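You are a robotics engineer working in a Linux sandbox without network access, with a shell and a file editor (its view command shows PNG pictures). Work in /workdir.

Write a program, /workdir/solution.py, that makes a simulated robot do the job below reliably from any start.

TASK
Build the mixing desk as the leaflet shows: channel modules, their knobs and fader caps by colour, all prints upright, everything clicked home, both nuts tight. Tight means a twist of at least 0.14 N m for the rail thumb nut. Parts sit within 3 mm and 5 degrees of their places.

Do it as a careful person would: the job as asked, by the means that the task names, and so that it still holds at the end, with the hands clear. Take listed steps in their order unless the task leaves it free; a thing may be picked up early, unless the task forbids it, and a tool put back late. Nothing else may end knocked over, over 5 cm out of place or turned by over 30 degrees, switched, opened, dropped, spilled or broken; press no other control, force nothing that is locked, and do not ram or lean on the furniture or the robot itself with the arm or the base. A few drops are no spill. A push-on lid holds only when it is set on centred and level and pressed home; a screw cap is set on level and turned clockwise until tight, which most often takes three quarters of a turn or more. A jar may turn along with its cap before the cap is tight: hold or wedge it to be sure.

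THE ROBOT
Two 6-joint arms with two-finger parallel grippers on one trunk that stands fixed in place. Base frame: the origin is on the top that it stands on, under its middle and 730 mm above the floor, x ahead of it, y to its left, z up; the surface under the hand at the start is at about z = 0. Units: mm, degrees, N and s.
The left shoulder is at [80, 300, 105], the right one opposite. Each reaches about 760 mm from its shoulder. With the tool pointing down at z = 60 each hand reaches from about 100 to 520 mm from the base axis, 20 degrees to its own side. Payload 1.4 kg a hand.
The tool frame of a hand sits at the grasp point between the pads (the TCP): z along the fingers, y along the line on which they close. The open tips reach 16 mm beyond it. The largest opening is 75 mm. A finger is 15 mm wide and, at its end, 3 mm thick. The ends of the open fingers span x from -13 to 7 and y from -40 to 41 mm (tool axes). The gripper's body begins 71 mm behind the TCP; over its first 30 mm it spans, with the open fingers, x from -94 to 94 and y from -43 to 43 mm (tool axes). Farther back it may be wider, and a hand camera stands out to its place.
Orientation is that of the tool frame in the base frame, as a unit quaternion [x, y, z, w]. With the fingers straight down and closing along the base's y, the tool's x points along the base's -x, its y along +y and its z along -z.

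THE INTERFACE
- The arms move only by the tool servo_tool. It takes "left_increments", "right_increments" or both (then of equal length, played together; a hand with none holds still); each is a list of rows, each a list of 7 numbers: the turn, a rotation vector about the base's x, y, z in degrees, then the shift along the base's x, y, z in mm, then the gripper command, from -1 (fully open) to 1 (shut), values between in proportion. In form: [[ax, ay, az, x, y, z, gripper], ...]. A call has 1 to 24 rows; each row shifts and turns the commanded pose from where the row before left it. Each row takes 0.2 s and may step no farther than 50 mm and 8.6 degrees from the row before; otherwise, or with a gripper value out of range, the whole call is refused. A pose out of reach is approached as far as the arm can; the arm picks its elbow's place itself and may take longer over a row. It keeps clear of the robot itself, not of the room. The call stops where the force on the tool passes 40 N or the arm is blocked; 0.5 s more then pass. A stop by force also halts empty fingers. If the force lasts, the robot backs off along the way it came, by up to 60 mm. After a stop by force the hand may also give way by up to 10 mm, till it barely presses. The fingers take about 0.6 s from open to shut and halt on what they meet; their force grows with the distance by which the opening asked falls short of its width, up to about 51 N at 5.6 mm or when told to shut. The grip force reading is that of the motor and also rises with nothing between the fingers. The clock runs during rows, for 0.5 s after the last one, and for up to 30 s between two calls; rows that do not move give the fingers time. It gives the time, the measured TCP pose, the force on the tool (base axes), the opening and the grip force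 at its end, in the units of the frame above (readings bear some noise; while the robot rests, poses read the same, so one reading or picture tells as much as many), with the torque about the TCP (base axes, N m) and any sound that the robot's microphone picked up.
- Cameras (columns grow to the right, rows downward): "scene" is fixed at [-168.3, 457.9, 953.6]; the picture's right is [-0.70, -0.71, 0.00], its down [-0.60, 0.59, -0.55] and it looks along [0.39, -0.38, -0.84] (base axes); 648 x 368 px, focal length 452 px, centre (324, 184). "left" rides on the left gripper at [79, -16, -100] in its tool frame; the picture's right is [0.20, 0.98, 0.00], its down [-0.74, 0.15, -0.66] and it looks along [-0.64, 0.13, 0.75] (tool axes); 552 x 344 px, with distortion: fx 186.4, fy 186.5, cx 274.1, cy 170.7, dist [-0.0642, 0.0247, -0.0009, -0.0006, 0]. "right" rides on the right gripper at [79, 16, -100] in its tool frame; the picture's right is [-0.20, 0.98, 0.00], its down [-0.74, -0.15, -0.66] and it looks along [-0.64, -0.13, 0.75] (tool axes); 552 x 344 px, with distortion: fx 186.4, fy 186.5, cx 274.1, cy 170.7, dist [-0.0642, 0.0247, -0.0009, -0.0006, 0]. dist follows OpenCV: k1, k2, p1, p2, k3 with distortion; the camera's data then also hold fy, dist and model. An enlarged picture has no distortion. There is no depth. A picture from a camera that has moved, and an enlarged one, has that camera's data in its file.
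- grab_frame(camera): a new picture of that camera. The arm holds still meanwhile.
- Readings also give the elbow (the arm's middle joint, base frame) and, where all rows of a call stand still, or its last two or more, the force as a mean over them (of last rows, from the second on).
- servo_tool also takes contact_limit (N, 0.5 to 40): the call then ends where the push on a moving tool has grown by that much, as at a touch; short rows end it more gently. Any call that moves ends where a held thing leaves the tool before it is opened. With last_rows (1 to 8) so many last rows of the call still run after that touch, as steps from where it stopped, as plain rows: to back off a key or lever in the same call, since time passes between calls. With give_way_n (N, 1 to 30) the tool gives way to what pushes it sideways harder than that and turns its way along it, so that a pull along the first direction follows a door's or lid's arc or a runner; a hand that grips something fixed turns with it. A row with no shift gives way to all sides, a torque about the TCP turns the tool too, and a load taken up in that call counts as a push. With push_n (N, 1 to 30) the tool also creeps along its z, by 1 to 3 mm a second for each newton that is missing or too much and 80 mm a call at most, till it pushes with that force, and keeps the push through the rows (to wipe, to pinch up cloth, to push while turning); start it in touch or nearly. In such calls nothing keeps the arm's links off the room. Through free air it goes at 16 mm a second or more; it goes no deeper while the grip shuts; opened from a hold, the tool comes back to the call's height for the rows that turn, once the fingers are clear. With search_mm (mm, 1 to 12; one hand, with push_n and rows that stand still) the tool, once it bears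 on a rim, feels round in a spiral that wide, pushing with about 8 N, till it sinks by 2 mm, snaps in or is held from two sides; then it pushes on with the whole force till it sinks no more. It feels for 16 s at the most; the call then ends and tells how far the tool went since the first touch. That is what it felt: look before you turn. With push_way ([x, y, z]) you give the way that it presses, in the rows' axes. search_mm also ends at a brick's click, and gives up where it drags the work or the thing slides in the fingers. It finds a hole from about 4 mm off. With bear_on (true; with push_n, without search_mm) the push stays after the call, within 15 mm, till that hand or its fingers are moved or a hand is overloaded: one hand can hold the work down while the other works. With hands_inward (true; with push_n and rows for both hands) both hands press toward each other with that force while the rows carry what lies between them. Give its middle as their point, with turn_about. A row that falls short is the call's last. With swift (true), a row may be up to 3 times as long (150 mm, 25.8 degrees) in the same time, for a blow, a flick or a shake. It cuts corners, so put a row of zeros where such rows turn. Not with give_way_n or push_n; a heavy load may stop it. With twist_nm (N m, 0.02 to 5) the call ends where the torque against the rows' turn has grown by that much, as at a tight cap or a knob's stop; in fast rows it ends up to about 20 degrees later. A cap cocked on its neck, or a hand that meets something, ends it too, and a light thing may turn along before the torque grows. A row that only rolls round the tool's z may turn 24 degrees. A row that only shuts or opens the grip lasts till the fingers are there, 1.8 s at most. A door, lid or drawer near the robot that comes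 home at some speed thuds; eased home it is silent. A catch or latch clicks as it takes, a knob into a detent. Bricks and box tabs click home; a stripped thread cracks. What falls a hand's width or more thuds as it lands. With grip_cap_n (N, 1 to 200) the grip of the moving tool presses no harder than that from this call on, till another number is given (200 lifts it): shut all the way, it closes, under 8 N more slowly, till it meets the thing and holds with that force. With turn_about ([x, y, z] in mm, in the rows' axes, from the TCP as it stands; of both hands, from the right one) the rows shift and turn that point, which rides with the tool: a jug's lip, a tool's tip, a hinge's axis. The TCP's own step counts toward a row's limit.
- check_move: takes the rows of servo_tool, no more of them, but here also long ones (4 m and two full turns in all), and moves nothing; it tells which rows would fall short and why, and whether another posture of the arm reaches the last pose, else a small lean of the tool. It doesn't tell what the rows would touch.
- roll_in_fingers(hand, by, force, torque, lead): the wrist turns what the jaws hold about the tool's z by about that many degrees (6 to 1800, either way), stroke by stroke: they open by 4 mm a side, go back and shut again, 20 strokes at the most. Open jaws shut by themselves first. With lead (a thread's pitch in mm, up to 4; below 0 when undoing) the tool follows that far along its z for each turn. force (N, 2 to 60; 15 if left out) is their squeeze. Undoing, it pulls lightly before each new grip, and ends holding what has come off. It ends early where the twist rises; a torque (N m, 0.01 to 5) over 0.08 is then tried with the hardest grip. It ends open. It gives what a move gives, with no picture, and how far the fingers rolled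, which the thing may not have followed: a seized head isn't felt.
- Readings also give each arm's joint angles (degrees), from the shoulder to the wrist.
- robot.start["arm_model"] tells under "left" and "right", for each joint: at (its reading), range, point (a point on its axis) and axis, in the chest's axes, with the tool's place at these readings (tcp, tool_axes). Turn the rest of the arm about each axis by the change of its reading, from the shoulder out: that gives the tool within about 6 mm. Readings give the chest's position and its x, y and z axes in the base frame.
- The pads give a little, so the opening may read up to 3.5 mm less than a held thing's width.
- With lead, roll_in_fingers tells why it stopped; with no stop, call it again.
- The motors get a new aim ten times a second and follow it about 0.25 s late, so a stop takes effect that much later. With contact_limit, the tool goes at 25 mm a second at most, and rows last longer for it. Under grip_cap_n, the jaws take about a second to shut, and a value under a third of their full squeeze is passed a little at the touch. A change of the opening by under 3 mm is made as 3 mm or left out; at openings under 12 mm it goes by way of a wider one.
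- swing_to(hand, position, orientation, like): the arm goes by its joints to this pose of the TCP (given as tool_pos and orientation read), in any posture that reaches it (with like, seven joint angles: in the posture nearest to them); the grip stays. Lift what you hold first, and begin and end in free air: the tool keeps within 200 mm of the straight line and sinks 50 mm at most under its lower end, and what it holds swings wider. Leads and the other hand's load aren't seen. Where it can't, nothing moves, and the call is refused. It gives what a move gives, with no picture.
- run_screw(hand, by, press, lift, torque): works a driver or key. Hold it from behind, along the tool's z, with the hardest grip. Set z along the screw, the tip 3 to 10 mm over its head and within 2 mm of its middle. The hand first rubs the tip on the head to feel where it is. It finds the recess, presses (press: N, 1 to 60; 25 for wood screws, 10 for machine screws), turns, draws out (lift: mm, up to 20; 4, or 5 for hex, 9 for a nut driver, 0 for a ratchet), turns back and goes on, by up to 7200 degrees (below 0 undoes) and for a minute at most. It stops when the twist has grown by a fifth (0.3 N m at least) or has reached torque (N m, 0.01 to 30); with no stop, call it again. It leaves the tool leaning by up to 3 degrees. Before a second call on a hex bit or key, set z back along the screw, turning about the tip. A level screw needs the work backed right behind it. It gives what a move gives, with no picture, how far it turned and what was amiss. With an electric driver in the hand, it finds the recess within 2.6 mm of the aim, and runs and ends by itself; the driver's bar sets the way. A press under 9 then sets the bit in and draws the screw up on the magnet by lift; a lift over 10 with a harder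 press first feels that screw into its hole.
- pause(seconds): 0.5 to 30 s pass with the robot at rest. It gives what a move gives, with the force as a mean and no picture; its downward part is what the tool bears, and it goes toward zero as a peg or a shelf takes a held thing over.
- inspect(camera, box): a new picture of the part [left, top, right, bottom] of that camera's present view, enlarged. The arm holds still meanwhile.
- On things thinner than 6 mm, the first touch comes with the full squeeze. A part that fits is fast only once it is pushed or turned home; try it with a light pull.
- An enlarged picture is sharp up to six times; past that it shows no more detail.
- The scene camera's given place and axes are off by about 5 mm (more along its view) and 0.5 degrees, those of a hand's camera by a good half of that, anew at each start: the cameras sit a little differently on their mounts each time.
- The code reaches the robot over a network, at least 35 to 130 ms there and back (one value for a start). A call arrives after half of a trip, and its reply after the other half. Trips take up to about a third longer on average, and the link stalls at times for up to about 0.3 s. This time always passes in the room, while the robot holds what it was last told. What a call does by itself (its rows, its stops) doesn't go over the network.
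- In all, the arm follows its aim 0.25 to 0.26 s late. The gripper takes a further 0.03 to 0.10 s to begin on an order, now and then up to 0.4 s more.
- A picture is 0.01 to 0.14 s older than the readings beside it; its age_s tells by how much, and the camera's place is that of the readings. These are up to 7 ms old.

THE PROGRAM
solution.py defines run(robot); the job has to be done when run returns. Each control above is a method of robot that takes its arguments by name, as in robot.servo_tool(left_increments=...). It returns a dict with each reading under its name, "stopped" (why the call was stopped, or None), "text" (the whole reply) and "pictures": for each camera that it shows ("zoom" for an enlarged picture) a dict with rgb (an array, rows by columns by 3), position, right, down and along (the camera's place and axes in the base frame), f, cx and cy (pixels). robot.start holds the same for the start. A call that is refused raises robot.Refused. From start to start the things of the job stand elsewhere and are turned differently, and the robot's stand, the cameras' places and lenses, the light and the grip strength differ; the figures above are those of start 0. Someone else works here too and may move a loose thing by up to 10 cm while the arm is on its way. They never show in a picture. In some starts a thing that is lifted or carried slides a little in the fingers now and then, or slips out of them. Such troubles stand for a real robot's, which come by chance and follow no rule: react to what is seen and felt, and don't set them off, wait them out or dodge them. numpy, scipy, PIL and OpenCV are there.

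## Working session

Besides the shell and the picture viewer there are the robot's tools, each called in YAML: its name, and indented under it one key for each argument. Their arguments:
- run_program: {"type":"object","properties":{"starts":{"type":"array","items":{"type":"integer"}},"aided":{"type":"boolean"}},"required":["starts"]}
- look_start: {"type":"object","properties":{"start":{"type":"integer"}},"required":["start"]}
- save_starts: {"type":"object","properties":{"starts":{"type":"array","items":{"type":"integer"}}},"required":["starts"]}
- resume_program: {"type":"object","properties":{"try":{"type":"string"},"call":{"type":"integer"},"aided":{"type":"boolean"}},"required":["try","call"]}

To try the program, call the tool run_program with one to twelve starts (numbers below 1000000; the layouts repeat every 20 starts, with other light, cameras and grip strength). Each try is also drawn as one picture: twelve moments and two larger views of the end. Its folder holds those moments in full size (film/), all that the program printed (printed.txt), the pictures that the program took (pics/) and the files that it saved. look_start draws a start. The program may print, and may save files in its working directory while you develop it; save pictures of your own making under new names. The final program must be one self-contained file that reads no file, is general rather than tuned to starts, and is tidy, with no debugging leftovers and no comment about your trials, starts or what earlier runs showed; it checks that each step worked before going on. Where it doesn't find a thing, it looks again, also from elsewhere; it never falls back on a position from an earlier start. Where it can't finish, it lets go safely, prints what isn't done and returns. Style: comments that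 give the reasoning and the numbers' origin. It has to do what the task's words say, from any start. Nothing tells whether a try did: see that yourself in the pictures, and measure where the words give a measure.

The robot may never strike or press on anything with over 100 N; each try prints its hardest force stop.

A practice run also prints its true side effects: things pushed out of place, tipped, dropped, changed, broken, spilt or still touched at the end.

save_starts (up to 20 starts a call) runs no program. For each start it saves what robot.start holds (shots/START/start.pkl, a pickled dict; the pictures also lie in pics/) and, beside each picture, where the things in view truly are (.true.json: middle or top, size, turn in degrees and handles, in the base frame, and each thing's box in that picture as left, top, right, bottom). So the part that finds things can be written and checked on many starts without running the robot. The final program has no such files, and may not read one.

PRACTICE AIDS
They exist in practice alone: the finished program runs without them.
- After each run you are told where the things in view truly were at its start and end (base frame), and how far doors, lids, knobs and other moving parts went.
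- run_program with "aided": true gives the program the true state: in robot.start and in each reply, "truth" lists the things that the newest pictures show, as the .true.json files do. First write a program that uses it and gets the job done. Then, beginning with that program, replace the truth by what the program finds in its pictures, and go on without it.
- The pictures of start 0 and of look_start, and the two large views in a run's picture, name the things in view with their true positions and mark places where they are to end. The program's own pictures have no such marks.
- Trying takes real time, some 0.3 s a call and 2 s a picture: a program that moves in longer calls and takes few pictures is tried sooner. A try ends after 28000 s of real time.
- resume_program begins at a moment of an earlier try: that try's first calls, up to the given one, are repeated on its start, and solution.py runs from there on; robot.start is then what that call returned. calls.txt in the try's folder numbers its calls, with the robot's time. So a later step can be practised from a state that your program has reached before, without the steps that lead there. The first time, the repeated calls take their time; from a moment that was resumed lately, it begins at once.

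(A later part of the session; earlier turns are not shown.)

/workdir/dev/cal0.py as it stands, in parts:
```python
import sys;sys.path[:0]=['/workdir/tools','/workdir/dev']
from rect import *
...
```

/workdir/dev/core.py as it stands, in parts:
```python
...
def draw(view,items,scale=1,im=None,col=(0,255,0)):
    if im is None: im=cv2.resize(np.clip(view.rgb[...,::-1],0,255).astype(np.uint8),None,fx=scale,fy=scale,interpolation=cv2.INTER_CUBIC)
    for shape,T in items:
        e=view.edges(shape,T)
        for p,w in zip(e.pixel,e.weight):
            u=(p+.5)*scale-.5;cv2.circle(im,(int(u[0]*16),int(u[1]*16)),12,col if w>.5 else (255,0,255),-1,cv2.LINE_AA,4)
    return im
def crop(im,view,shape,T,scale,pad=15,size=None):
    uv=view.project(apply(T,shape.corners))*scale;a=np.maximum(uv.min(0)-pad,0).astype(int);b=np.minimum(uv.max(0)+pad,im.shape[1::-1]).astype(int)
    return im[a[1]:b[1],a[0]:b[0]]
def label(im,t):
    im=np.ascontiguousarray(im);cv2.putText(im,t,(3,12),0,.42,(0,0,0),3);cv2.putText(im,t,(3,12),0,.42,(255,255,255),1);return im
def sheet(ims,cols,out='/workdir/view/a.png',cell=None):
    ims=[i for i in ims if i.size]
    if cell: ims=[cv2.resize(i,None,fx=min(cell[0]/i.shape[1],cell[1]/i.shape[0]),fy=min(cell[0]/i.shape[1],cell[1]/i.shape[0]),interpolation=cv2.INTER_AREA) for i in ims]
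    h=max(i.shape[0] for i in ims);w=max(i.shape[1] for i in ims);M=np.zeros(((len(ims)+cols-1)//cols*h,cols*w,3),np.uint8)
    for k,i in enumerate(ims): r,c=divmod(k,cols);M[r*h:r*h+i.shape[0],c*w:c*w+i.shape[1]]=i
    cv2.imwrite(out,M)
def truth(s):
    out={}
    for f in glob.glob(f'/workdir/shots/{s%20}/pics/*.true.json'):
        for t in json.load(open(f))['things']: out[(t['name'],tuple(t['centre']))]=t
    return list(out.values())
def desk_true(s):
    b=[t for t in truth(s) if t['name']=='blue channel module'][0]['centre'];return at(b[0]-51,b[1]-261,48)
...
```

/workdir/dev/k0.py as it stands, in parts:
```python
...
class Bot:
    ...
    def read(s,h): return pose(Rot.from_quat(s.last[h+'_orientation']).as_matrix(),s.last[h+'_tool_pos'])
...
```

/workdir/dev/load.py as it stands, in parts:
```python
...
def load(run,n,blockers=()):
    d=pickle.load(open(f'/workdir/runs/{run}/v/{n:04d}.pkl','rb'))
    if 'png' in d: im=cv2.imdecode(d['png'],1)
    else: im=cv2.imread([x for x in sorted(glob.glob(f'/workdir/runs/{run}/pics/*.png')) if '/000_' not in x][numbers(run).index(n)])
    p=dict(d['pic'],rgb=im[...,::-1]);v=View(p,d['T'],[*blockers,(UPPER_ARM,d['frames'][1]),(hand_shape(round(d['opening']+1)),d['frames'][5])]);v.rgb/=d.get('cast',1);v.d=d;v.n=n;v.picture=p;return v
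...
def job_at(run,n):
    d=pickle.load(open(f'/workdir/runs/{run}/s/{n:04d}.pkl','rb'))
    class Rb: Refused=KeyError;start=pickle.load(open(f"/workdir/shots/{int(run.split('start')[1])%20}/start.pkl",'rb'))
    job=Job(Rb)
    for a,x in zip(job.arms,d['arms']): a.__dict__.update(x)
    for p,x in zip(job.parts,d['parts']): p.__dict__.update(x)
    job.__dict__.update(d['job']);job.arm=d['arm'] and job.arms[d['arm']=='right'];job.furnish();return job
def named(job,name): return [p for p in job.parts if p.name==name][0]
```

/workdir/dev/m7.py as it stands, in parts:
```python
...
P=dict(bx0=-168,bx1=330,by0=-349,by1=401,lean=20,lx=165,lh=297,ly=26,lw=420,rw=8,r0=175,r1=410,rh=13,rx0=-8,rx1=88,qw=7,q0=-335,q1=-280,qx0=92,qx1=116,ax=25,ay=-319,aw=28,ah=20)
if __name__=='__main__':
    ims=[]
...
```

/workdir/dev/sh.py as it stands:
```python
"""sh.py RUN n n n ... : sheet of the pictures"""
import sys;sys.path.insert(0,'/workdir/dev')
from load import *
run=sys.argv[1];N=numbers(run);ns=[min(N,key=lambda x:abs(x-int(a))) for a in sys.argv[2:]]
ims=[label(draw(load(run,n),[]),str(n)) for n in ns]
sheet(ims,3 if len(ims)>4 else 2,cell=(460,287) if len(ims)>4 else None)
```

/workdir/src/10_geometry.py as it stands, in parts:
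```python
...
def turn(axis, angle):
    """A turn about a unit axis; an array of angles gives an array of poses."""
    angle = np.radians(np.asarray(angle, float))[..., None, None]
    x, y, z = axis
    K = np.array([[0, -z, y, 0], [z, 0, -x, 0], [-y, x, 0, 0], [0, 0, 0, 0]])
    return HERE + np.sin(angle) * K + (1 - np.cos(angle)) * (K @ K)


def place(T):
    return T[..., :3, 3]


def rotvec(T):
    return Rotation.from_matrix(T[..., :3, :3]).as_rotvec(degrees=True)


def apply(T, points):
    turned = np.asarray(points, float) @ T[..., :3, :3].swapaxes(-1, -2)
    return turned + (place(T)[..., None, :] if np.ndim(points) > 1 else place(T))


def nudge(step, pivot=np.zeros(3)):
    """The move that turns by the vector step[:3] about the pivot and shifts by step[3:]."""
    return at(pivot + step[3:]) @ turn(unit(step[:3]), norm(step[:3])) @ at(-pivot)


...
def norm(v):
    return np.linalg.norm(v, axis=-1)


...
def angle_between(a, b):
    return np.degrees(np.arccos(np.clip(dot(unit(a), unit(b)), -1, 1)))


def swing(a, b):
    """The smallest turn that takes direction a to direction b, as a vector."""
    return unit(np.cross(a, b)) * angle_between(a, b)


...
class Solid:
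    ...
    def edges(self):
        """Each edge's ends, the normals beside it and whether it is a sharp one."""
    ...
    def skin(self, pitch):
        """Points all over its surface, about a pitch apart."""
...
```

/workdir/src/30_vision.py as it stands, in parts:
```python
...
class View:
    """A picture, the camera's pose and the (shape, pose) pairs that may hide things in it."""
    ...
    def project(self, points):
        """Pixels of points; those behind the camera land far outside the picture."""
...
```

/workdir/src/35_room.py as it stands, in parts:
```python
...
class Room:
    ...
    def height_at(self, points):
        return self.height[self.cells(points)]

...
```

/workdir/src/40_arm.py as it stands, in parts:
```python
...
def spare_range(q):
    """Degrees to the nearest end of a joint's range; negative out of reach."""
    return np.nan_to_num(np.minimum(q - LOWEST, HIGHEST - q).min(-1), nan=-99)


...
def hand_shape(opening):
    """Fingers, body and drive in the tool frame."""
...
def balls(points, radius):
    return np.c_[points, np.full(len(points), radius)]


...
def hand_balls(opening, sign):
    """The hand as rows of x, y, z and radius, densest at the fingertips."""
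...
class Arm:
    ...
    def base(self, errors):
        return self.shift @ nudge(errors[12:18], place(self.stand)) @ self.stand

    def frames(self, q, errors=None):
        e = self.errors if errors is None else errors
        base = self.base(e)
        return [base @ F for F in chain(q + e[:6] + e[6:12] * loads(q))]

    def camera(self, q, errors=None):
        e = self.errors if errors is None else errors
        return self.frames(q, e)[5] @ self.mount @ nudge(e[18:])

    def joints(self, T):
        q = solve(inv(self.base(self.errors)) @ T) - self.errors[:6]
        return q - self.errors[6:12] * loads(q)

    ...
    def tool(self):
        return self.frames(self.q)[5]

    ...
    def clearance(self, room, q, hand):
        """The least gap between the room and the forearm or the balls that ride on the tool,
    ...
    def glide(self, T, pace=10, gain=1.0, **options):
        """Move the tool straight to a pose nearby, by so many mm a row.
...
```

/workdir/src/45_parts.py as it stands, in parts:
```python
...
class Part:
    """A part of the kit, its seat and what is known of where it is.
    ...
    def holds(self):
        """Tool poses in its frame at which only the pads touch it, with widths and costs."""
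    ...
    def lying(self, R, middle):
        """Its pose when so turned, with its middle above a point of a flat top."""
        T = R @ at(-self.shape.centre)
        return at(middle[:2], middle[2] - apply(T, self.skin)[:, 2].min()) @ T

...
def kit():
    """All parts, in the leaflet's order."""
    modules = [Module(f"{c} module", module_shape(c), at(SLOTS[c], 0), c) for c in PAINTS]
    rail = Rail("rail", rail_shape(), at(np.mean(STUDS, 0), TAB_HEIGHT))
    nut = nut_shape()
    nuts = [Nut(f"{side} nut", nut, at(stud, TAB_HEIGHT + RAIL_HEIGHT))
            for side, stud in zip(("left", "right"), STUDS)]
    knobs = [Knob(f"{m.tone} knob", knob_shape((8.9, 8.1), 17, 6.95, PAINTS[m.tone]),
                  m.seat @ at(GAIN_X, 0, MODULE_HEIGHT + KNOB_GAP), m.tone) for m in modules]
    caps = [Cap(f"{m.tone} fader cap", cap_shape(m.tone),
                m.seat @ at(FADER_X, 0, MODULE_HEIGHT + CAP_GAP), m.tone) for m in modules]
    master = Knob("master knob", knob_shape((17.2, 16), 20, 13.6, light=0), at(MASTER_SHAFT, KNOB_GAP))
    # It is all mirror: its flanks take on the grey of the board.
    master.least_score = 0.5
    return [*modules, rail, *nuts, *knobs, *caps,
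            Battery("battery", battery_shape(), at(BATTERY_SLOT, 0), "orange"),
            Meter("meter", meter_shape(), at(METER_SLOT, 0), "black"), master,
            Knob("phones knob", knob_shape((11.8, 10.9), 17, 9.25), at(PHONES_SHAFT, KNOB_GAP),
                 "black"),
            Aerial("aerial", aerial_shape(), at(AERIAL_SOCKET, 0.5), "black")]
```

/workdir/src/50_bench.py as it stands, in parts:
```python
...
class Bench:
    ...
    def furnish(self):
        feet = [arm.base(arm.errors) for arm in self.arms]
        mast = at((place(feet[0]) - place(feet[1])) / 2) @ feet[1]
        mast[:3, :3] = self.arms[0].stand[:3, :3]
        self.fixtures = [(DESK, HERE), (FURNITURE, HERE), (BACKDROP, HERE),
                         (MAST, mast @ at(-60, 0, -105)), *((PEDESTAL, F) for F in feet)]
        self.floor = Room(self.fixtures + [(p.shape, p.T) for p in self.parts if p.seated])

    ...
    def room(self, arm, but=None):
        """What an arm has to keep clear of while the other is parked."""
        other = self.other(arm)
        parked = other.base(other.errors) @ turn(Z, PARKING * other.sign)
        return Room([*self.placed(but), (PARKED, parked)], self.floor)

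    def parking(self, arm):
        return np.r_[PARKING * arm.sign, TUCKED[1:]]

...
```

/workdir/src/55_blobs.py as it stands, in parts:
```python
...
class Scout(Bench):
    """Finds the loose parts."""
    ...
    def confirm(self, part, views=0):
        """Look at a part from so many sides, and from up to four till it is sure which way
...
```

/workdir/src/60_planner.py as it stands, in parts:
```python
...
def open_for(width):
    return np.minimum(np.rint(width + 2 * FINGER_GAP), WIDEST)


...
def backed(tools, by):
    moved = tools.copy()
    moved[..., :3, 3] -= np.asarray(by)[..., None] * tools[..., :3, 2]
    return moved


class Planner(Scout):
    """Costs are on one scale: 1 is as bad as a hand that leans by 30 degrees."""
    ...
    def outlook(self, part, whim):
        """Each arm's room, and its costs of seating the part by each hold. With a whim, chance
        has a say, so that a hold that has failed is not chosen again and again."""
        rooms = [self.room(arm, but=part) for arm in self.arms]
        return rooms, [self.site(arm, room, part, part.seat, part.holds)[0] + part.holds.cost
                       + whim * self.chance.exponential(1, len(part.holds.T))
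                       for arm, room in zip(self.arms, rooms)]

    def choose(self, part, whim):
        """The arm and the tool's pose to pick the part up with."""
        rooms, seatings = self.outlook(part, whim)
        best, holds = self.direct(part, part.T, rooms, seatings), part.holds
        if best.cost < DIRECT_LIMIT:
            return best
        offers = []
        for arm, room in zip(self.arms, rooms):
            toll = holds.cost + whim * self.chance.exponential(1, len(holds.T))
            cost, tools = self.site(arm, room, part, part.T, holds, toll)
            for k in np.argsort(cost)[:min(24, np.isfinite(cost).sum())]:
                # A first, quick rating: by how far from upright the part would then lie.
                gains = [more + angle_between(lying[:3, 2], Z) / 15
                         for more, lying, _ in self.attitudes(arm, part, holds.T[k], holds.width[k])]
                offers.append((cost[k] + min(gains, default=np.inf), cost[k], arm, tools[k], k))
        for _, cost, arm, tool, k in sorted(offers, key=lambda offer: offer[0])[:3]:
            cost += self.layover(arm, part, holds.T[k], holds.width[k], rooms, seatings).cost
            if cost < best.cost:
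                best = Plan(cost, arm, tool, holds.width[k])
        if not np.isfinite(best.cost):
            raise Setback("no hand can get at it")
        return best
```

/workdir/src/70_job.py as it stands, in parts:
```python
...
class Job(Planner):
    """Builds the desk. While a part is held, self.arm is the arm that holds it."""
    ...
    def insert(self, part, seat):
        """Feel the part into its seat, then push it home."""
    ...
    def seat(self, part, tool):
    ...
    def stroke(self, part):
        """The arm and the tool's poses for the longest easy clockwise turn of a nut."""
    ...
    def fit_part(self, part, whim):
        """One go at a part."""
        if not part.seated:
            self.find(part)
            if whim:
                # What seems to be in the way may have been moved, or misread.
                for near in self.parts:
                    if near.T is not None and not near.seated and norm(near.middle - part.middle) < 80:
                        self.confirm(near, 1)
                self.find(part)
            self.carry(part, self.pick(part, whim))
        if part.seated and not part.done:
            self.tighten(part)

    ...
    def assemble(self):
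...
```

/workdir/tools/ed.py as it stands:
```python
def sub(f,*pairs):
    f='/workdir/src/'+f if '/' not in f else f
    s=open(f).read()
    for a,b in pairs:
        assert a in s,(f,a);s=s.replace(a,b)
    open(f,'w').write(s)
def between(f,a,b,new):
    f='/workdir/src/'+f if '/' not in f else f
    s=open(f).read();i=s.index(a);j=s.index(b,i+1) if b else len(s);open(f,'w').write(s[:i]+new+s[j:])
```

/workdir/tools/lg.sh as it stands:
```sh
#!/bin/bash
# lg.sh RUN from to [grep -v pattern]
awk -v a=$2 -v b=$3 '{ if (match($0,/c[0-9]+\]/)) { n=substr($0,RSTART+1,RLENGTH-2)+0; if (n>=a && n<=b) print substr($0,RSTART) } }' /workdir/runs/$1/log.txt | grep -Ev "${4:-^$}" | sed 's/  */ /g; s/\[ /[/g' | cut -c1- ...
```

```bash
cd /workdir
cat > dev/cmp.py <<'E'
import sys;sys.path.insert(0,'/workdir/dev')
from load import *
def first(run): return sorted(int(os.path.basename(f)[:4]) for f in glob.glob(f'/workdir/runs/{run}/s/*.pkl'))[:1]
def key(n):
    for a,b in (('rail thumb','nut'),('clamp','rail'),('meter','meter'),('battery','battery'),('aerial','aerial'),('master','master knob'),('headphone','phones knob')):
        if a in n: return b
    return n.replace('channel ','')
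if __name__=='__main__':
  for r in sys.argv[1:]:
    for d in sorted(glob.glob(f'/workdir/runs/{r}*')):
        run=os.path.basename(d);s=int(run.split('start')[1]);log=open(d+'/log.txt').read().splitlines()
        if not first(run): print(run,'no snapshot');continue
        job=job_at(run,first(run)[0]);TR=[(key(t['name']),apply(inv(desk_true(s)),np.array(t['centre'],float)),t['tilt']) for t in truth(s)];out=[]
        for p in job.parts:
            c=[t for t in TR if t[0]==p.name or t[0]=='nut' and 'nut' in p.name]
            if p.T is None: out.append(f'{p.name} MISSING {[t[1].round() for t in c]}');continue
            m=apply(p.T,(p.shape.corners.min(0)+p.shape.corners.max(0))/2);tl=angle_between(p.T[:3,2],Z)
            if c:
                t=min(c,key=lambda t:norm(t[1]-m))
                if norm(t[1]-m)>7 or (abs(tl-t[2])>10 and p.name!='rail'): out.append(f'{p.name} off {(m-t[1]).round()} tilt {tl:.0f}/{t[2]}')
            else: out.append(f'({p.name} {m.round()} {tl:.0f})')
        print(run,'; '.join(out))
        print('     lost:',[' '.join(l.split('study ')[1].split(' False')[0].split()) for l in log if 'study' in l and 'False' in l and int(l.split('c')[1].split(']')[0])<=first(run)[0]])
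E
python dev/cmp.py 024 023 | sed 's/  */ /g; s/\[ /[/g; s/\.\]/]/g; s/\. / /g; s/array//g'
```

```text
024_start22 (yellow fader cap [-109 434 -40] 90); (green fader cap [-191 238 -40] 0); (blue fader cap [-132 286 -30] 0); battery off [-3 -4 -6] tilt 4/0; (master knob [-55 -301 -28] 0)
 lost: []
024_start23 rail off [-14 17 -22] tilt 96/0; (battery [90 -280 -20] 5); (master knob [-24 -315 -28] 0); (phones knob [-42 -210 -30] 0); (aerial [-114 -148 31] 4)
 lost: []
024_start25 green module off [-6 4 -5] tilt 0/0; rail off [-10 -4 -10] tilt 10/6; right nut MISSING [([38., -181., -30]), ([5., -274., -30])]; (blue fader cap [-194 335 -40] 0); (master knob [-40 -288 -28] 0); (phones knob [-41 -208 -30] 0); (aerial [26 -320 6] 0)
 lost: ['right nut 128']
024_start27 right nut MISSING [([67., -196., -30]), ([60., -238., -30])]; (battery [170 -340 -22] 0); (master knob [-16 -271 -28] 0); (phones knob [-42 -210 -30] 0); (aerial [22 -321 8] 0)
 lost: ['right nut 108']
024_start28 yellow knob MISSING []; yellow fader cap MISSING [([-121., 396., -30])]; meter MISSING [([105., -207., -19])]; (master knob [-41 -290 -28] 0); (phones knob [-40 -208 -30] 0); (aerial [24 -320 10] 0)
 lost: ['yellow fader cap 515', 'meter 518']
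024_start29 (green knob [-120 -174 -30] 0); (master knob [-41 -289 -29] 0); (phones knob [-41 -208 -30] 0); (aerial [23 -320 8] 0)
 lost: ['master knob 63']
024_start30 no snapshot
024_start32 rail MISSING [([-188., -19., -30])]; (green fader cap [-129 284 -29] 0); battery off [4 -3 -6] tilt 0/0; (master knob [-19 -312 -29] 0); (phones knob [-38 -184 -30] 0); (aerial [25 -320 9] 0)
 lost: ['rail 66', 'rail 196']
024_start33 rail off [-8 -1 -8] tilt 7/7; (green knob [-138 -135 -30] 0); (master knob [-39 -277 -29] 0); (phones knob [-48 -184 -30] 0); (aerial [24 -319 10] 0)
 lost: []
024_start35 rail off [1 -7 -10] tilt 20/12; battery MISSING []; master knob MISSING []; (phones knob [-52 -179 -30] 0); (aerial [24 -321 7] 0)
 lost: ['battery 207', 'master knob 209']
024_start36 (red knob [-183 -252 -39] 90); (green knob [-180 -190 -40] 0); (blue knob [-105 -283 -29] 0); (master knob [-40 -289 -28] 0)
 lost: ['yellow module 61']
024_start44 (battery [161 -288 -23] 0); (master knob [-27 -306 -28] 0); (phones knob [-63 -222 -30] 0); (aerial [24 -320 7] 0)
 lost: []
023_start0 (red fader cap [-138 245 -30] 0); (master knob [-63 -286 -29] 0); (phones knob [-40 -209 -30] 0); (aerial [27 -322 5] 0)
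 lost: []
023_start1 red fader cap MISSING [([-179., 144., -34])]; (battery [-168 -343 -20] 4); (master knob [-42 -291 -29] 0); (phones knob [-15 -183 -30] 0); (aerial [23 -321 10] 0)
 lost: ['master knob 90', 'red fader cap 180']
023_start11 (yellow fader cap [-74 361 -30] 0); (blue fader cap [-134 333 -30] 0); (master knob [-58 -285 -26] 6); (phones knob [-41 -210 -29] 0)
 lost: ['right nut 75']
023_start14 (battery [140 -342 -26] 0); (master knob [-57 -316 -28] 0); (phones knob [-42 -210 -30] 0); (aerial [24 -323 8] 0)
 lost: []
023_start18 (red fader cap [-181 222 -35] 32); meter MISSING [([105., -207., -19])]; (master knob [-41 -290 -28] 0); (phones knob [-20 -198 -30] 0); (aerial [24 -320 10] 0)
 lost: ['meter 136']
023_start6 (green knob [-145 -115 -30] 0); (master knob [-28 -285 -29] 0); (phones knob [-20 -213 -30] 0); (aerial [25 -321 8] 0)
 lost: []
```

```bash
cd /workdir; for s in 28 35 23 32; do echo == $s; grep study runs/024_start$s/log.txt | grep -E 'yellow knob|yellow fader|meter|battery|master|rail|aerial' | sed 's/^\[ *[0-9]* //; s/  */ /g; s/\[ /[/g; s/\. / /g; s/study //; s/^c[0-9]*\] //'; done; tail -3 runs/024_start30/log.txt | cut -c1-100
```

```text
== 28
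rail 57 True [-203.9 56.1 -39.2] tilt 19.6 ev [280 202.]
rail 62 True [-204.1 56.4 -39.4] tilt 21.6 ev [540 276.]
aerial 71 True [23.9 -320 24.5] tilt 0.0 ev [99 15.]
aerial 72 True [23.8 -320.1 24.2] tilt 0.0 ev [197 2.]
battery 73 True [97.9 -280.9 -12.2] tilt 6.7 ev [157 112 114 46.]
battery 74 True [98.1 -280.9 -12 ] tilt 6.7 ev [303 217 220 83.]
master knob 75 True [-40.5 -290.3 -28.2] tilt 0.0 ev [62 4.]
yellow fader cap 81 True [-185.6 -313.8 -25.7] tilt 90.0 ev [47 40 47 40.]
meter 109 True [25.8 230.6 -20.4] tilt 74.8 ev [46 50 50 46.]
yellow fader cap 515 False [-185.6 -313.8 -25.7] tilt 90.0 ev [47 40 47 40.]
meter 518 False [25.8 230.6 -20.4] tilt 74.8 ev [46 50 50 46.]
== 35
yellow fader cap 65 True [-118.5 362.8 -29.1] tilt 0.0 ev [63 40 40 40.]
master knob 70 True [-97.3 140.3 18.4] tilt 99.1 ev [32 39.]
master knob 71 True [-97.4 140.4 18.1] tilt 99.5 ev [64 72.]
rail 77 True [-180.6 23 -49.2] tilt 15.9 ev [252 212.]
rail 79 True [-182.6 28.5 -40.7] tilt 19.5 ev [497 434.]
aerial 95 True [24.4 -320.9 20.8] tilt 0.0 ev [102 -3.]
meter 173 True [103.6 -205.9 -15.1] tilt 0.0 ev [278 52 52 120.]
meter 174 True [103.5 -205.9 -15 ] tilt 0.0 ev [551 140 140 236.]
yellow knob 200 True [-97.4 -362.8 -39.1] tilt 0.2 ev [52 7.]
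battery 205 True [151 -406.2 -36.8] tilt 180.0 ev [118 26 86 116.]
battery 207 False [151 -406.2 -36.8] tilt 180.0 ev [118 26 86 116.]
master knob 209 False [-97.4 140.4 18.1] tilt 99.5 ev [64 72.]
== 23
yellow knob 50 True [-167.2 -335.3 -29.1] tilt 0.0 ev [59 8.]
rail 68 True [-252.5 1.7 -59.2] tilt 90.0 ev [266 256.]
rail 76 True [-252.7 2 -60.1] tilt 96.2 ev [515 481.]
aerial 79 True [-113.3 -148 45.2] tilt 4.1 ev [75 36.]
yellow fader cap 94 True [-88 382.8 -29.7] tilt 0.1 ev [69 46 51 46.]
meter 110 True [103.8 -208.6 -14.6] tilt 0.0 ev [266 97 97 120.]
master knob 112 True [-24 -315.5 -27.9] tilt 0.0 ev [47 0.]
battery 139 True [89.7 -279.3 -14 ] tilt 5.4 ev [231 103 99 36.]
== 32
rail 66 False [-30.9 -249.9 -40.2] tilt 91.7 ev [0 0.]
aerial 80 True [24.5 -320.1 22.9] tilt 0.0 ev [107 30.]
battery 81 True [170.9 -328.7 -18.7] tilt 0.0 ev [227 140 140 72.]
master knob 86 True [-19.3 -312 -28.7] tilt 0.2 ev [69 23.]
yellow knob 89 True [-104.1 -368.6 -39.5] tilt 0.0 ev [63 26.]
rail 88 True [69.5 -340.4 -35.7] tilt 2.5 ev [116 111.]
rail 100 True [69.5 -339.8 -35.8] tilt 88.2 ev [216 218.]
yellow fader cap 133 True [-185 400.6 -39.9] tilt 90.2 ev [51 27 28 25.]
meter 184 True [103.1 -207.8 -14.7] tilt 0.0 ev [299 102 102 138.]
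rail 196 False [69.5 -339.8 -35.8] tilt 88.2 ev [216 218.]
[  234 c69] study rail 69 True [-229.6  106.1  -37.2] tilt 9.3 ev [551. 286.]
[  238 c70] PRINT Giving up: the right arm finds no clear way
[  246 c72] PRINT Not done: red module, yellow module, green module, blue module, rail, left nut, ri
```

```bash
cd /workdir; cat > dev/sp.py <<'E'
"""sp.py RUN:n:part|x,y,z ... crop about part with the snapshot's pose drawn"""
import sys;sys.path.insert(0,'/workdir/dev')
from load import *
from cmp import first
ims=[]
for a in sys.argv[1:]:
    run,n,w=a.split(':');run=os.path.basename(glob.glob(f'/workdir/runs/{run.split("_")[0]}_start{run.split("_")[1]}')[0]);v=load(run,int(n))
    if ',' in w:
        u=(v.project(np.array(w.split(','),float))*2).astype(int);im=draw(v,[],2);r=int(45*2*v.focal[0]/norm(np.array(w.split(','),float)-v.eye));im=im[max(u[1]-r,0):u[1]+r,max(u[0]-r,0):u[0]+r]
    else:
        p=named(job_at(run,first(run)[0]),w);im=crop(draw(v,[(p.shape,p.T)],3),v,p.shape,p.T,3,40)
    ims.append(label(cv2.resize(im,None,fx=min(340/im.shape[1],260/im.shape[0]),fy=min(340/im.shape[1],260/im.shape[0]),interpolation=cv2.INTER_AREA),a))
sheet(ims,4)
E
python dev/sp.py 024_23:68:rail 024_23:76:rail 024_28:62:rail 024_35:79:rail 024_23:79:aerial 024_28:81:-185,-313,-30 024_28:109:25,230,-20 024_35:71:-97,140,18 024_35:205:151,-406,-36 024_32:100:69,-340,-35 024_25:128:-100,0,0 024_35:207:151,-406,-36 2>&1 | tail -3; grep -h 'right nut' runs/024_start2[57]/log.txt | cut -c1-100
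```

```text
    ims.append(label(cv2.resize(im,None,fx=min(340/im.shape[1],260/im.shape[0]),fy=min(340/im.shape[1],260/im.shape[0]),interpolation=cv2.INTER_AREA),a))
                                               ~~~^~~~~~~~~~~~
ZeroDivisionError: division by zero
[  364 c104] study right nut 104 True [   5.2 -274.1  -28.3] tilt 11.5 ev [39. 29.]
[  413 c128] study right nut 128 False [   5.2 -274.1  -28.3] tilt 11.5 ev [39. 29.]
[  204 c74] study right nut 74 True [  57.1 -238.8  -27.9] tilt 9.7 ev [37. 33.]
[  293 c108] study right nut 108 False [  57.1 -238.8  -27.9] tilt 9.7 ev [37. 33.]
```

View /workdir/view/a.png

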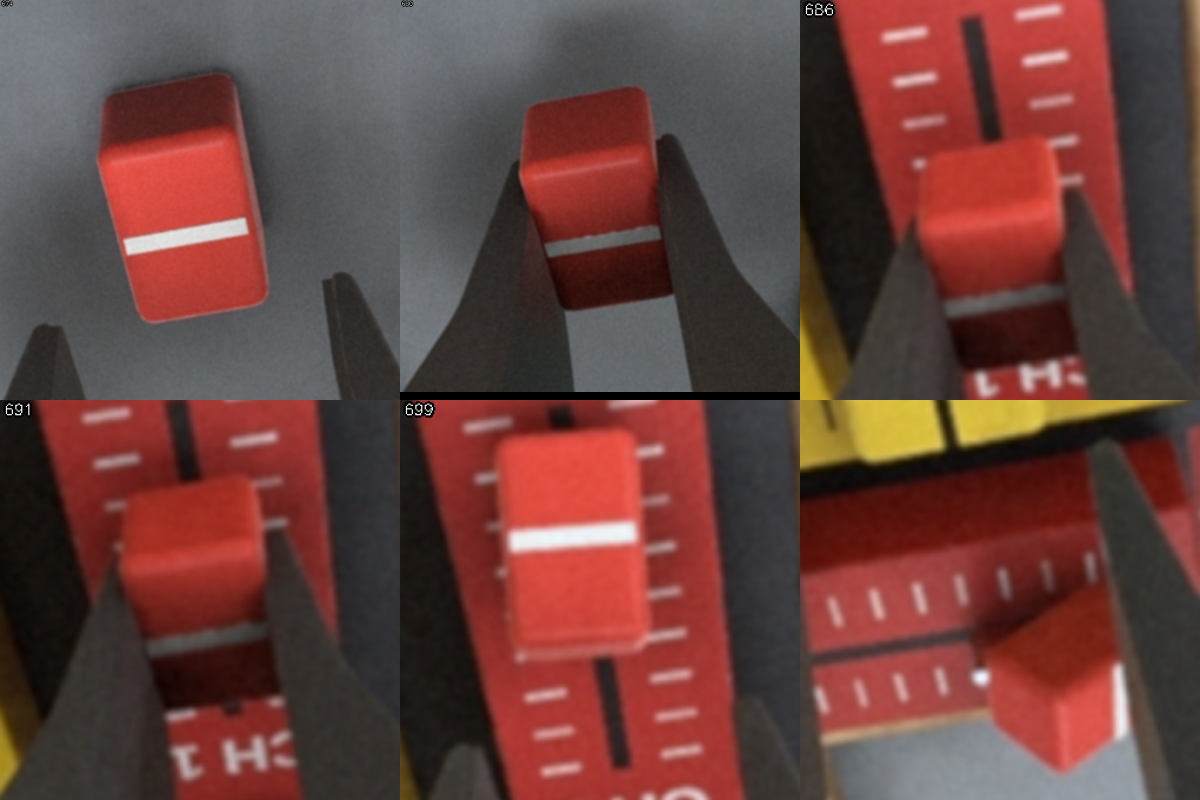

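```bash
cd /workdir; python dev/sp.py 024_23:68:rail 024_23:76:rail 024_28:62:rail 024_35:79:rail 024_23:79:aerial 024_28:81:-185,-313,-30 024_28:109:25,230,-20 024_35:71:-97,140,18 024_35:205:151,-406,-36 024_32:100:69,-340,-35 024_25:104:5,-274,-28 024_25:128:5,-274,-28 2>&1 | tail -3
```

```text
(no output)
```

View /workdir/view/a.png

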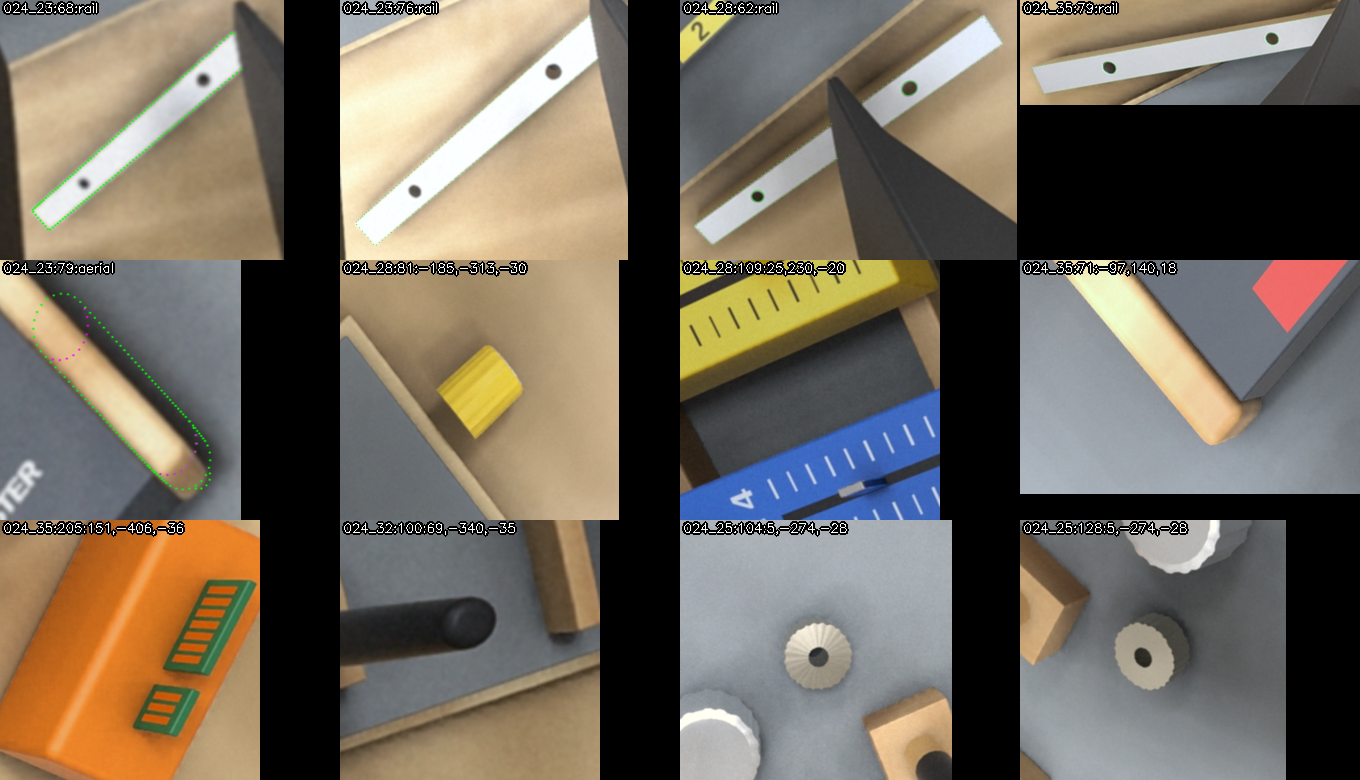

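```bash
cd /workdir; cat > dev/dry.py <<'E'
"""dry.py RUN.. : plan the whole job from the first snapshot, with a perfect robot"""
import sys;sys.path.insert(0,'/workdir/dev')
import core
from load import *
from cmp import first
OUT=[];STAT={}
def say(*a): OUT.append(' '.join(map(str,a)))
def htilt(T): return round(float(angle_between(T[:3,2],-Z)))
def play(s,path,rest=1,**k): s.q=s.aim=np.array(path[-1]);s.opening=max(s.span,20)
Arm.play=play;Arm.look=lambda *a,**k:None
Scout.inspect=lambda s,a,p:True
Scout.confirm=lambda *a,**k:None
def find(s,p):
    if p.T is None: p.T=p.was
Scout.find=find
Job.check_grip=lambda s:None
def lal(s,p,v): s.arm.load=balls(apply(s.held,p.skin[::3]),2);s.arm.opening=s.width
Job.look_at_load=lal
def seen(s,arm,part):
    fr=arm.frames(arm.q);v=View(arm.lens,arm.camera(arm.q),[(UPPER_ARM,fr[1]),(hand_shape(round(s.width+1)),fr[5]),*[(p.shape,p.T) for p in s.parts if p.seated],(part.shape,arm.tool@s.held)])
    e=v.edges(DESK,HERE);return int(e.weight@e.length)
def insert(s,p,seat):
    s.arm.glide(at(0,0,p.entry+3)@seat@inv(s.held));say(f'S{htilt(s.arm.tool)}',f'v{seen(s,s.arm,p)}' if p.name in('battery','aerial','meter') else '');s.arm.glide(seat@inv(s.held));s.arm.clicks+=p.snaps
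Job.insert=insert;Job.near_seat=lambda *a,**k:True;Job.press=lambda *a,**k:False;Job.ease=lambda *a,**k:None
def forget(p):
    if p.T is None: return
    T=p.T;up=T[2,:3];R=max((r@s for r in p.rests[not p.stands:] for s in p.same),key=lambda R:R[2,:3]@up)
    c=apply(T,p.shape.centre);Q=nudge(np.r_[swing(T[:3,:3]@R[2,:3],Z),0,0,0])@at(-place(T))@T
    p.was=p.lying(Q,np.r_[c[:2],JOB.floor.height_at(c)]) if p.moved else T;p.moved=False;p.T=None
Part.forget=forget;Part.moved=False
_pd=Job.set_down
def pd(s,p): say('PUT',int(angle_between((s.arm.tool@s.held)[:3,2],Z)));p.moved=True;_pd(s,p)
Job.set_down=pd
def tighten(s,p):
    arm,tools=s.stroke(p);arm.span=open_for(22);s.go(arm,arm.joints(backed(tools[0],BACK)));p.T=p.seat;p.done=True;say(f'str{len(tools)}')
Job.tighten=tighten
_ch=Planner.choose
def ch(s,p,w):
    r=_ch(s,p,w);say(f'{r.arm.name[0].upper()}{r.cost:.1f}/{htilt(r.tool)}');return r
Planner.choose=ch
core.print=lambda *a:say('!'+str(a[0]).split(': ',1)[-1])
def tidy(job,run):
    """stand-ins for what the survey missed"""
    from cmp import key
    s=int(run.split('start')[1]);TR=[(key(t['name']),apply(inv(desk_true(s)),np.array(t['centre'],float)),t) for t in truth(s)]
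    for p in job.parts:
        if p.holder is not None: p.T=p.holder
        c=[t for t in TR if t[0]==p.name or t[0]=='nut' and 'nut' in p.name]
        if p.name=='rail':
            _,m,t=c[0];R=turn(Z,t['turn_deg']-90 if 'turn_deg' in t else t['turn']-90)
            if t['tilt']>80: R=R@turn(Y,90)
            elif t['tilt']>2: R=R@turn(X,t['tilt']*np.sign((R[:3,1])[0]))
            p.T=at(m)@R@at(-p.shape.centre)
        if p.T is None:
            c=[t for t in c if all(o.T is None or norm(o.middle-t[1])>12 for o in job.parts)]
            m=c[0][1] if c else np.array([-40,-290,0.]) if 'master' in p.name else np.array([-185,-313,0.]) if 'knob' in p.name else np.array([147,-402,0.])
            p.T=p.lying(HERE if c or 'master' in p.name else turn(Y,90),np.r_[m[:2],job.floor.height_at(m)])
def dry(run,only=None):
    global JOB
    JOB=job=job_at(run,first(run)[0]);tidy(job,run);t0=time.time();res=[]
    for p in job.parts:
        OUT.clear();t=time.time()
        if only and not any(o in p.name for o in only): p.T=p.seat;p.seated=p.done=True;job.furnish();continue
        job.parts,parts=job.parts,job.parts;hold=[q for q in parts if not q.done and q is not p]
        for q in hold: q.done=True
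        try: job.assemble()
        except Setback as e: say('FAIL');p.T=p.seat;p.seated=p.done=True;job.arm=None;job.furnish();[setattr(a,'load',a.load[:0]) or play(a,[job.parking(a)]) for a in job.arms]
        for q in hold: q.done=False
        line=' '.join(OUT)
        if only or '!' in line or 'PUT' in line or ' v' in line or float(line.split('/')[0][1:])>4.5: res.append(f'   {p.name}: {line[:230]}'+(f' [{time.time()-t:.0f}s]' if time.time()-t>8 else ''))
    return '\n'.join([f'{run} {time.time()-t0:.0f}s',*res])
ALL=[os.path.basename(d) for r in('023','024','025') for d in sorted(glob.glob(f'/workdir/runs/{r}_*')) if glob.glob(d+'/s/*')]
if __name__=='__main__':
    import multiprocessing as mp,functools
    a=sys.argv[1:];only=a[1].split(',') if len(a)>1 else None
    runs=ALL if a[0]=='all' else [r for r in ALL if r.split('start')[1] in a[0].split(',')]
    with mp.Pool(2) as P:
        for r in P.imap(functools.partial(dry,only=only),runs): print(r.replace('  ',' '),flush=True)
E
python - <<'E'
import sys;sys.path.insert(0,'/workdir/dev')
from core import *
print(truth(0)[0])
E
python - <<'E'
import sys;sys.path.insert(0,'/workdir/tools')
from ed import *
sub('/workdir/src/70_job.py',("""                for near in self.parts:
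                    if near.T is not None and not near.seated and norm(near.middle - part.middle) < 80:
                        self.confirm(near, 1)""","""                for near in [p for p in self.parts if p.T is not None and not p.seated
                             and norm(p.middle - part.middle) < 80]:
                    self.confirm(near, 1)"""))
E
OMP_NUM_THREADS=1 timeout 550 python dev/dry.py 11,14,6,18 rail,battery,aerial
```

```text
{'name': 'module clamp rail', 'centre': [138.0, -37.0, 10.0], 'size': [196.0, 18.0, 20.0], 'yaw': -60.0, 'tilt': 0, 'foot_top_z': [0.0, 20.0]}multiprocessing.pool.RemoteTraceback: 
"""
Traceback (most recent call last):
  File "/workdir/dev/dry.py", line 60, in dry
    JOB=job=job_at(run,first(run)[0]);tidy(job,run);t0=time.time();res=[]
                                      ~~~~^^^^^^^^^
  File "/workdir/dev/dry.py", line 50, in tidy
    _,m,t=c[0];R=turn(Z,t['turn_deg']-90 if 'turn_deg' in t else t['turn']-90)
                                                                 ~^^^^^^^^
KeyError: 'turn'
"""

The above exception was the direct cause of the following exception:

Traceback (most recent call last):
  File "/workdir/dev/dry.py", line 78, in <module>
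    for r in P.imap(functools.partial(dry,only=only),runs): print(r.replace('  ',' '),flush=True)
             ~~~~~~^^^^^^^^^^^^^^^^^^^^^^^^^^^^^^^^^^^^^^^
KeyError: 'turn'
```

```bash
cd /workdir; sed -i "s/t\['turn_deg'\]-90 if 'turn_deg' in t else t\['turn'\]-90/t['yaw']-90/" dev/dry.py; OMP_NUM_THREADS=1 timeout 550 python dev/dry.py 11,14,6,18,0,23 rail,battery,aerial 2>&1 | sed 's/arm finds no clear way/NCW/g; s/no hand can get at it/NH/g'
```

```text
023_start0 4s
  rail: L3.9/0 PUT 0 L3.8/15 S15 
  battery: R5.3/22 PUT 33 L2.2/36 S15 v294
  aerial: R5.5/45 S45 v13
023_start11 11s
  rail: L12.1/0 PUT 0 L12.1/0 PUT 0 L12.1/0 PUT 0 L12.1/0 PUT 0 L12.1/0 PUT 0 L12.1/0 PUT 0 L12.1/0 PUT 0 L12.1/0 PUT 0 L12.1/0 PUT 0 L12.1/0 PUT 0 L12.1/0 PUT 0 L12.1/0 PUT 0 FAIL [9s]
  battery: R8.8/15 !the right NCW PUT 24 L3.1/3 S30 v202
  aerial: R5.3/45 S45 v17
023_start14 2s
  rail: R2.7/0 S0 
  battery: !NH !NH !NH !NH !NH !NH !NH !NH !NH !NH 
  aerial: R0.9/15 S15 v233
023_start18 3s
  rail: L3.9/6 PUT 0 R3.8/15 S15 
  battery: R10.9/45 PUT 29 R3.1/3 S30 v99
  aerial: R2.6/30 S30 v50
023_start6 12s
  rail: L12.1/5 PUT 0 L12.0/0 PUT 0 L12.0/0 PUT 0 L12.0/0 PUT 0 L12.0/0 PUT 0 L12.0/0 PUT 0 L12.0/0 PUT 0 L12.0/0 PUT 0 L12.0/0 PUT 0 L12.0/0 PUT 0 L12.0/0 PUT 0 L12.0/0 PUT 0 FAIL [9s]
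  battery: R7.2/15 PUT 32 L3.5/3 S30 v206
  aerial: R2.7/30 S30 v57
024_start23 1s
  rail: R6.0/15 S15 
  battery: R2.1/17 S15 v52
  aerial: R2.6/30 S30 v65
```

```bash
cd /workdir; cat > dev/seats.py <<'E'
import sys;sys.path.insert(0,'/workdir/dev')
from dry import *
for s in ('0','6','27','29','14','11','30','39'):
    run=[r for r in ALL if r.split('start')[1]==s]
    if not run: continue
    job=job_at(run[0],first(run[0])[0]);tidy(job,run[0]);o=[]
    for p in job.parts:
        if p.name in sys.argv[1].split(','):
            rooms,S=job.outlook(p,0);o.append(p.name+' '+' '.join(f'{a.name[0]}{c.min():.1f}/{htilt(p.holds.T[c.argmin()])}({np.isfinite(c).sum()})' for a,c in zip(job.arms,S)))
        p.T=p.seat;p.seated=True
        job.furnish()
    print(s,place(desk_true(int(s)))[:2],' | '.join(o))
E
python dev/seats.py "blue module,rail,battery,meter,aerial"
```

```text
0 [378.  24.] blue module l0.8/15(43) r0.8/15(37) | rail l3.4/15(2) rinf/180(0) | battery l0.7/15(31) r4.9/30(9) | meter l3.0/30(7) r0.3/15(27) | aerial l0.7/15(69) r3.3/45(6)
6 [378. -76.] blue module l1.3/15(36) r0.6/0(36) | rail linf/180(0) rinf/180(0) | battery l2.1/30(12) r1.1/30(22) | meter linf/180(0) r0.0/0(30) | aerial l1.1/15(66) r1.7/30(34)
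27 [328.  74.] blue module l0.6/0(47) r0.8/15(53) | rail l2.8/15(8) rinf/180(0) | battery l0.3/15(42) r3.1/30(9) | meter l1.0/30(13) r0.3/15(15) | aerial l0.7/15(75) r3.7/45(6)
29 [378. 124.] blue module l0.6/0(40) r1.6/30(37) | rail l2.7/0(8) rinf/180(0) | battery l0.0/0(45) rinf/180(0) | meter l1.0/30(16) r1.3/30(9) | aerial l0.7/15(75) rinf/180(0)
14 [ 378. -276.] blue module linf/180(0) r0.6/0(30) | rail linf/180(0) r2.7/0(8) | battery linf/180(0) r0.0/0(64) | meter linf/180(0) r0.0/0(30) | aerial l2.9/45(18) r0.7/15(68)
11 [328.  24.] blue module l0.7/0(59) r0.8/15(42) | rail linf/180(0) rinf/180(0) | battery l0.3/15(24) r1.4/30(15) | meter l1.1/30(7) r0.3/15(27) | aerial l0.7/15(75) r3.0/45(9)
```

```bash
cd /workdir; cat > /tmp/b.py <<'E'
import sys;sys.path.insert(0,'/workdir/dev')
from dry import *
run='023_start14';job=job_at(run,761);p=named(job,'battery');a=job.arms[1];room=job.room(a,but=p)
print(p.middle,rotvec(p.T),place(a.base(a.errors)),norm((p.middle-place(a.stand))[:2]))
tools=p.T@p.holds.T;q=a.joints(tools);sp=spare_range(q);lean=angle_between(tools[:,:3,2],-Z)
for k in np.flatnonzero((sp>-5)&(lean<85))[::3][:24]:
    print(p.holds.width[k],place(p.holds.T[k]).round(),lean[k].round(),q[k].round(),sp[k].round(),spare_range(a.joints(backed(tools[k],35))).round(),spare_range(a.joints(at(0,0,p.lift)@tools[k])).round(),a.clearance(room,q[k],hand_balls(open_for(p.holds.width[k]),-1)).round(1))
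for s in range(20):
    for t in truth(s):
        c=np.array(t['centre']);r=min(norm(c[:2]-(60,300)),norm(c[:2]-(60,-300)))
        if r>490: print(s,t['name'][:9],round(r),end='; ')
E
python /tmp/b.py
```

```text
[ 140.32 -342.45  -19.15] [ -0.    -0.   162.45] [-308.51  -22.79   54.03] 557.1847720746356
33.8 [  0. -22.  22.] 45.0 [-17.  74.  25.  79.  47. -89.] 9.0 -99.0 -99.0 -68.3
33.8 [  0. -24.  20.] 60.0 [-15.  78.  27.  77.  62. -84.] 11.0 -99.0 -1.0 -129.7
33.8 [  0. -24.  20.] 60.0 [-19.  73.  19.  81.  62.  86.] 3.0 -99.0 -99.0 -37.0
33.8 [  0. -10.  24.] 45.0 [-18.  72.  27.  77.  47. -91.] 11.0 -99.0 -99.0 -65.0
33.8 [  0. -13.  21.] 60.0 [-16.  75.  32.  72.  62. -87.] 16.0 -99.0 9.0 -127.2
33.8 [  0. -14.  18.] 75.0 [-15.  84.  26.  75.  77. -82.] 10.0 -99.0 7.0 -213.3
33.8 [  0. -13.  21.] 60.0 [-21.  70.  25.  76.  61.  83.] 9.0 -99.0 -99.0 -34.5
33.8 [  0. -14.  18.] 75.0 [-18.  71.  32.  72.  77.  88.] 11.0 -99.0 5.0 -111.9
33.8 [ 0.  4. 24.] 45.0 [-20.  71.  30.  74.  47. -93.] 14.0 -99.0 -99.0 -64.7
33.8 [ 0.  1. 21.] 60.0 [-18.  73.  36.  68.  62. -90.] 20.0 -0.0 15.0 -115.8
33.8 [ 0. -0. 18.] 75.0 [-17.  78.  37.  64.  77. -88.] 11.0 -99.0 11.0 -198.2
33.8 [ 0.  1. 21.] 60.0 [-22.  68.  29.  71.  61.  80.] 13.0 -99.0 -99.0 -97.4
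33.8 [ 0. -0. 18.] 75.0 [-19.  67.  40.  62.  77.  82.] 11.0 -99.0 11.0 -174.8
70.0 [ 7.  0. 26.] 30.0 [-37.  47.  58.  43.  -8. -16.] 42.0 41.0 35.0 1.0
70.0 [10.  0. 23.] 45.0 [-38.  35.  87.  13. -14. -15.] 71.0 72.0 67.0 1.0
70.0 [13.  0. 20.] 60.0 [-40.  29. 106. -16. -19. -12.] 69.0 63.0 69.0 -36.5
70.0 [14.  0. 17.] 75.0 [-42.  32. 119. -47. -23.  -7.] 41.0 39.0 46.0 -113.9
6 plug-in b 505; 9 plug-in b 524; 14 level met 539; 16 plug-in b 530; 18 plug-in b 518; 
```

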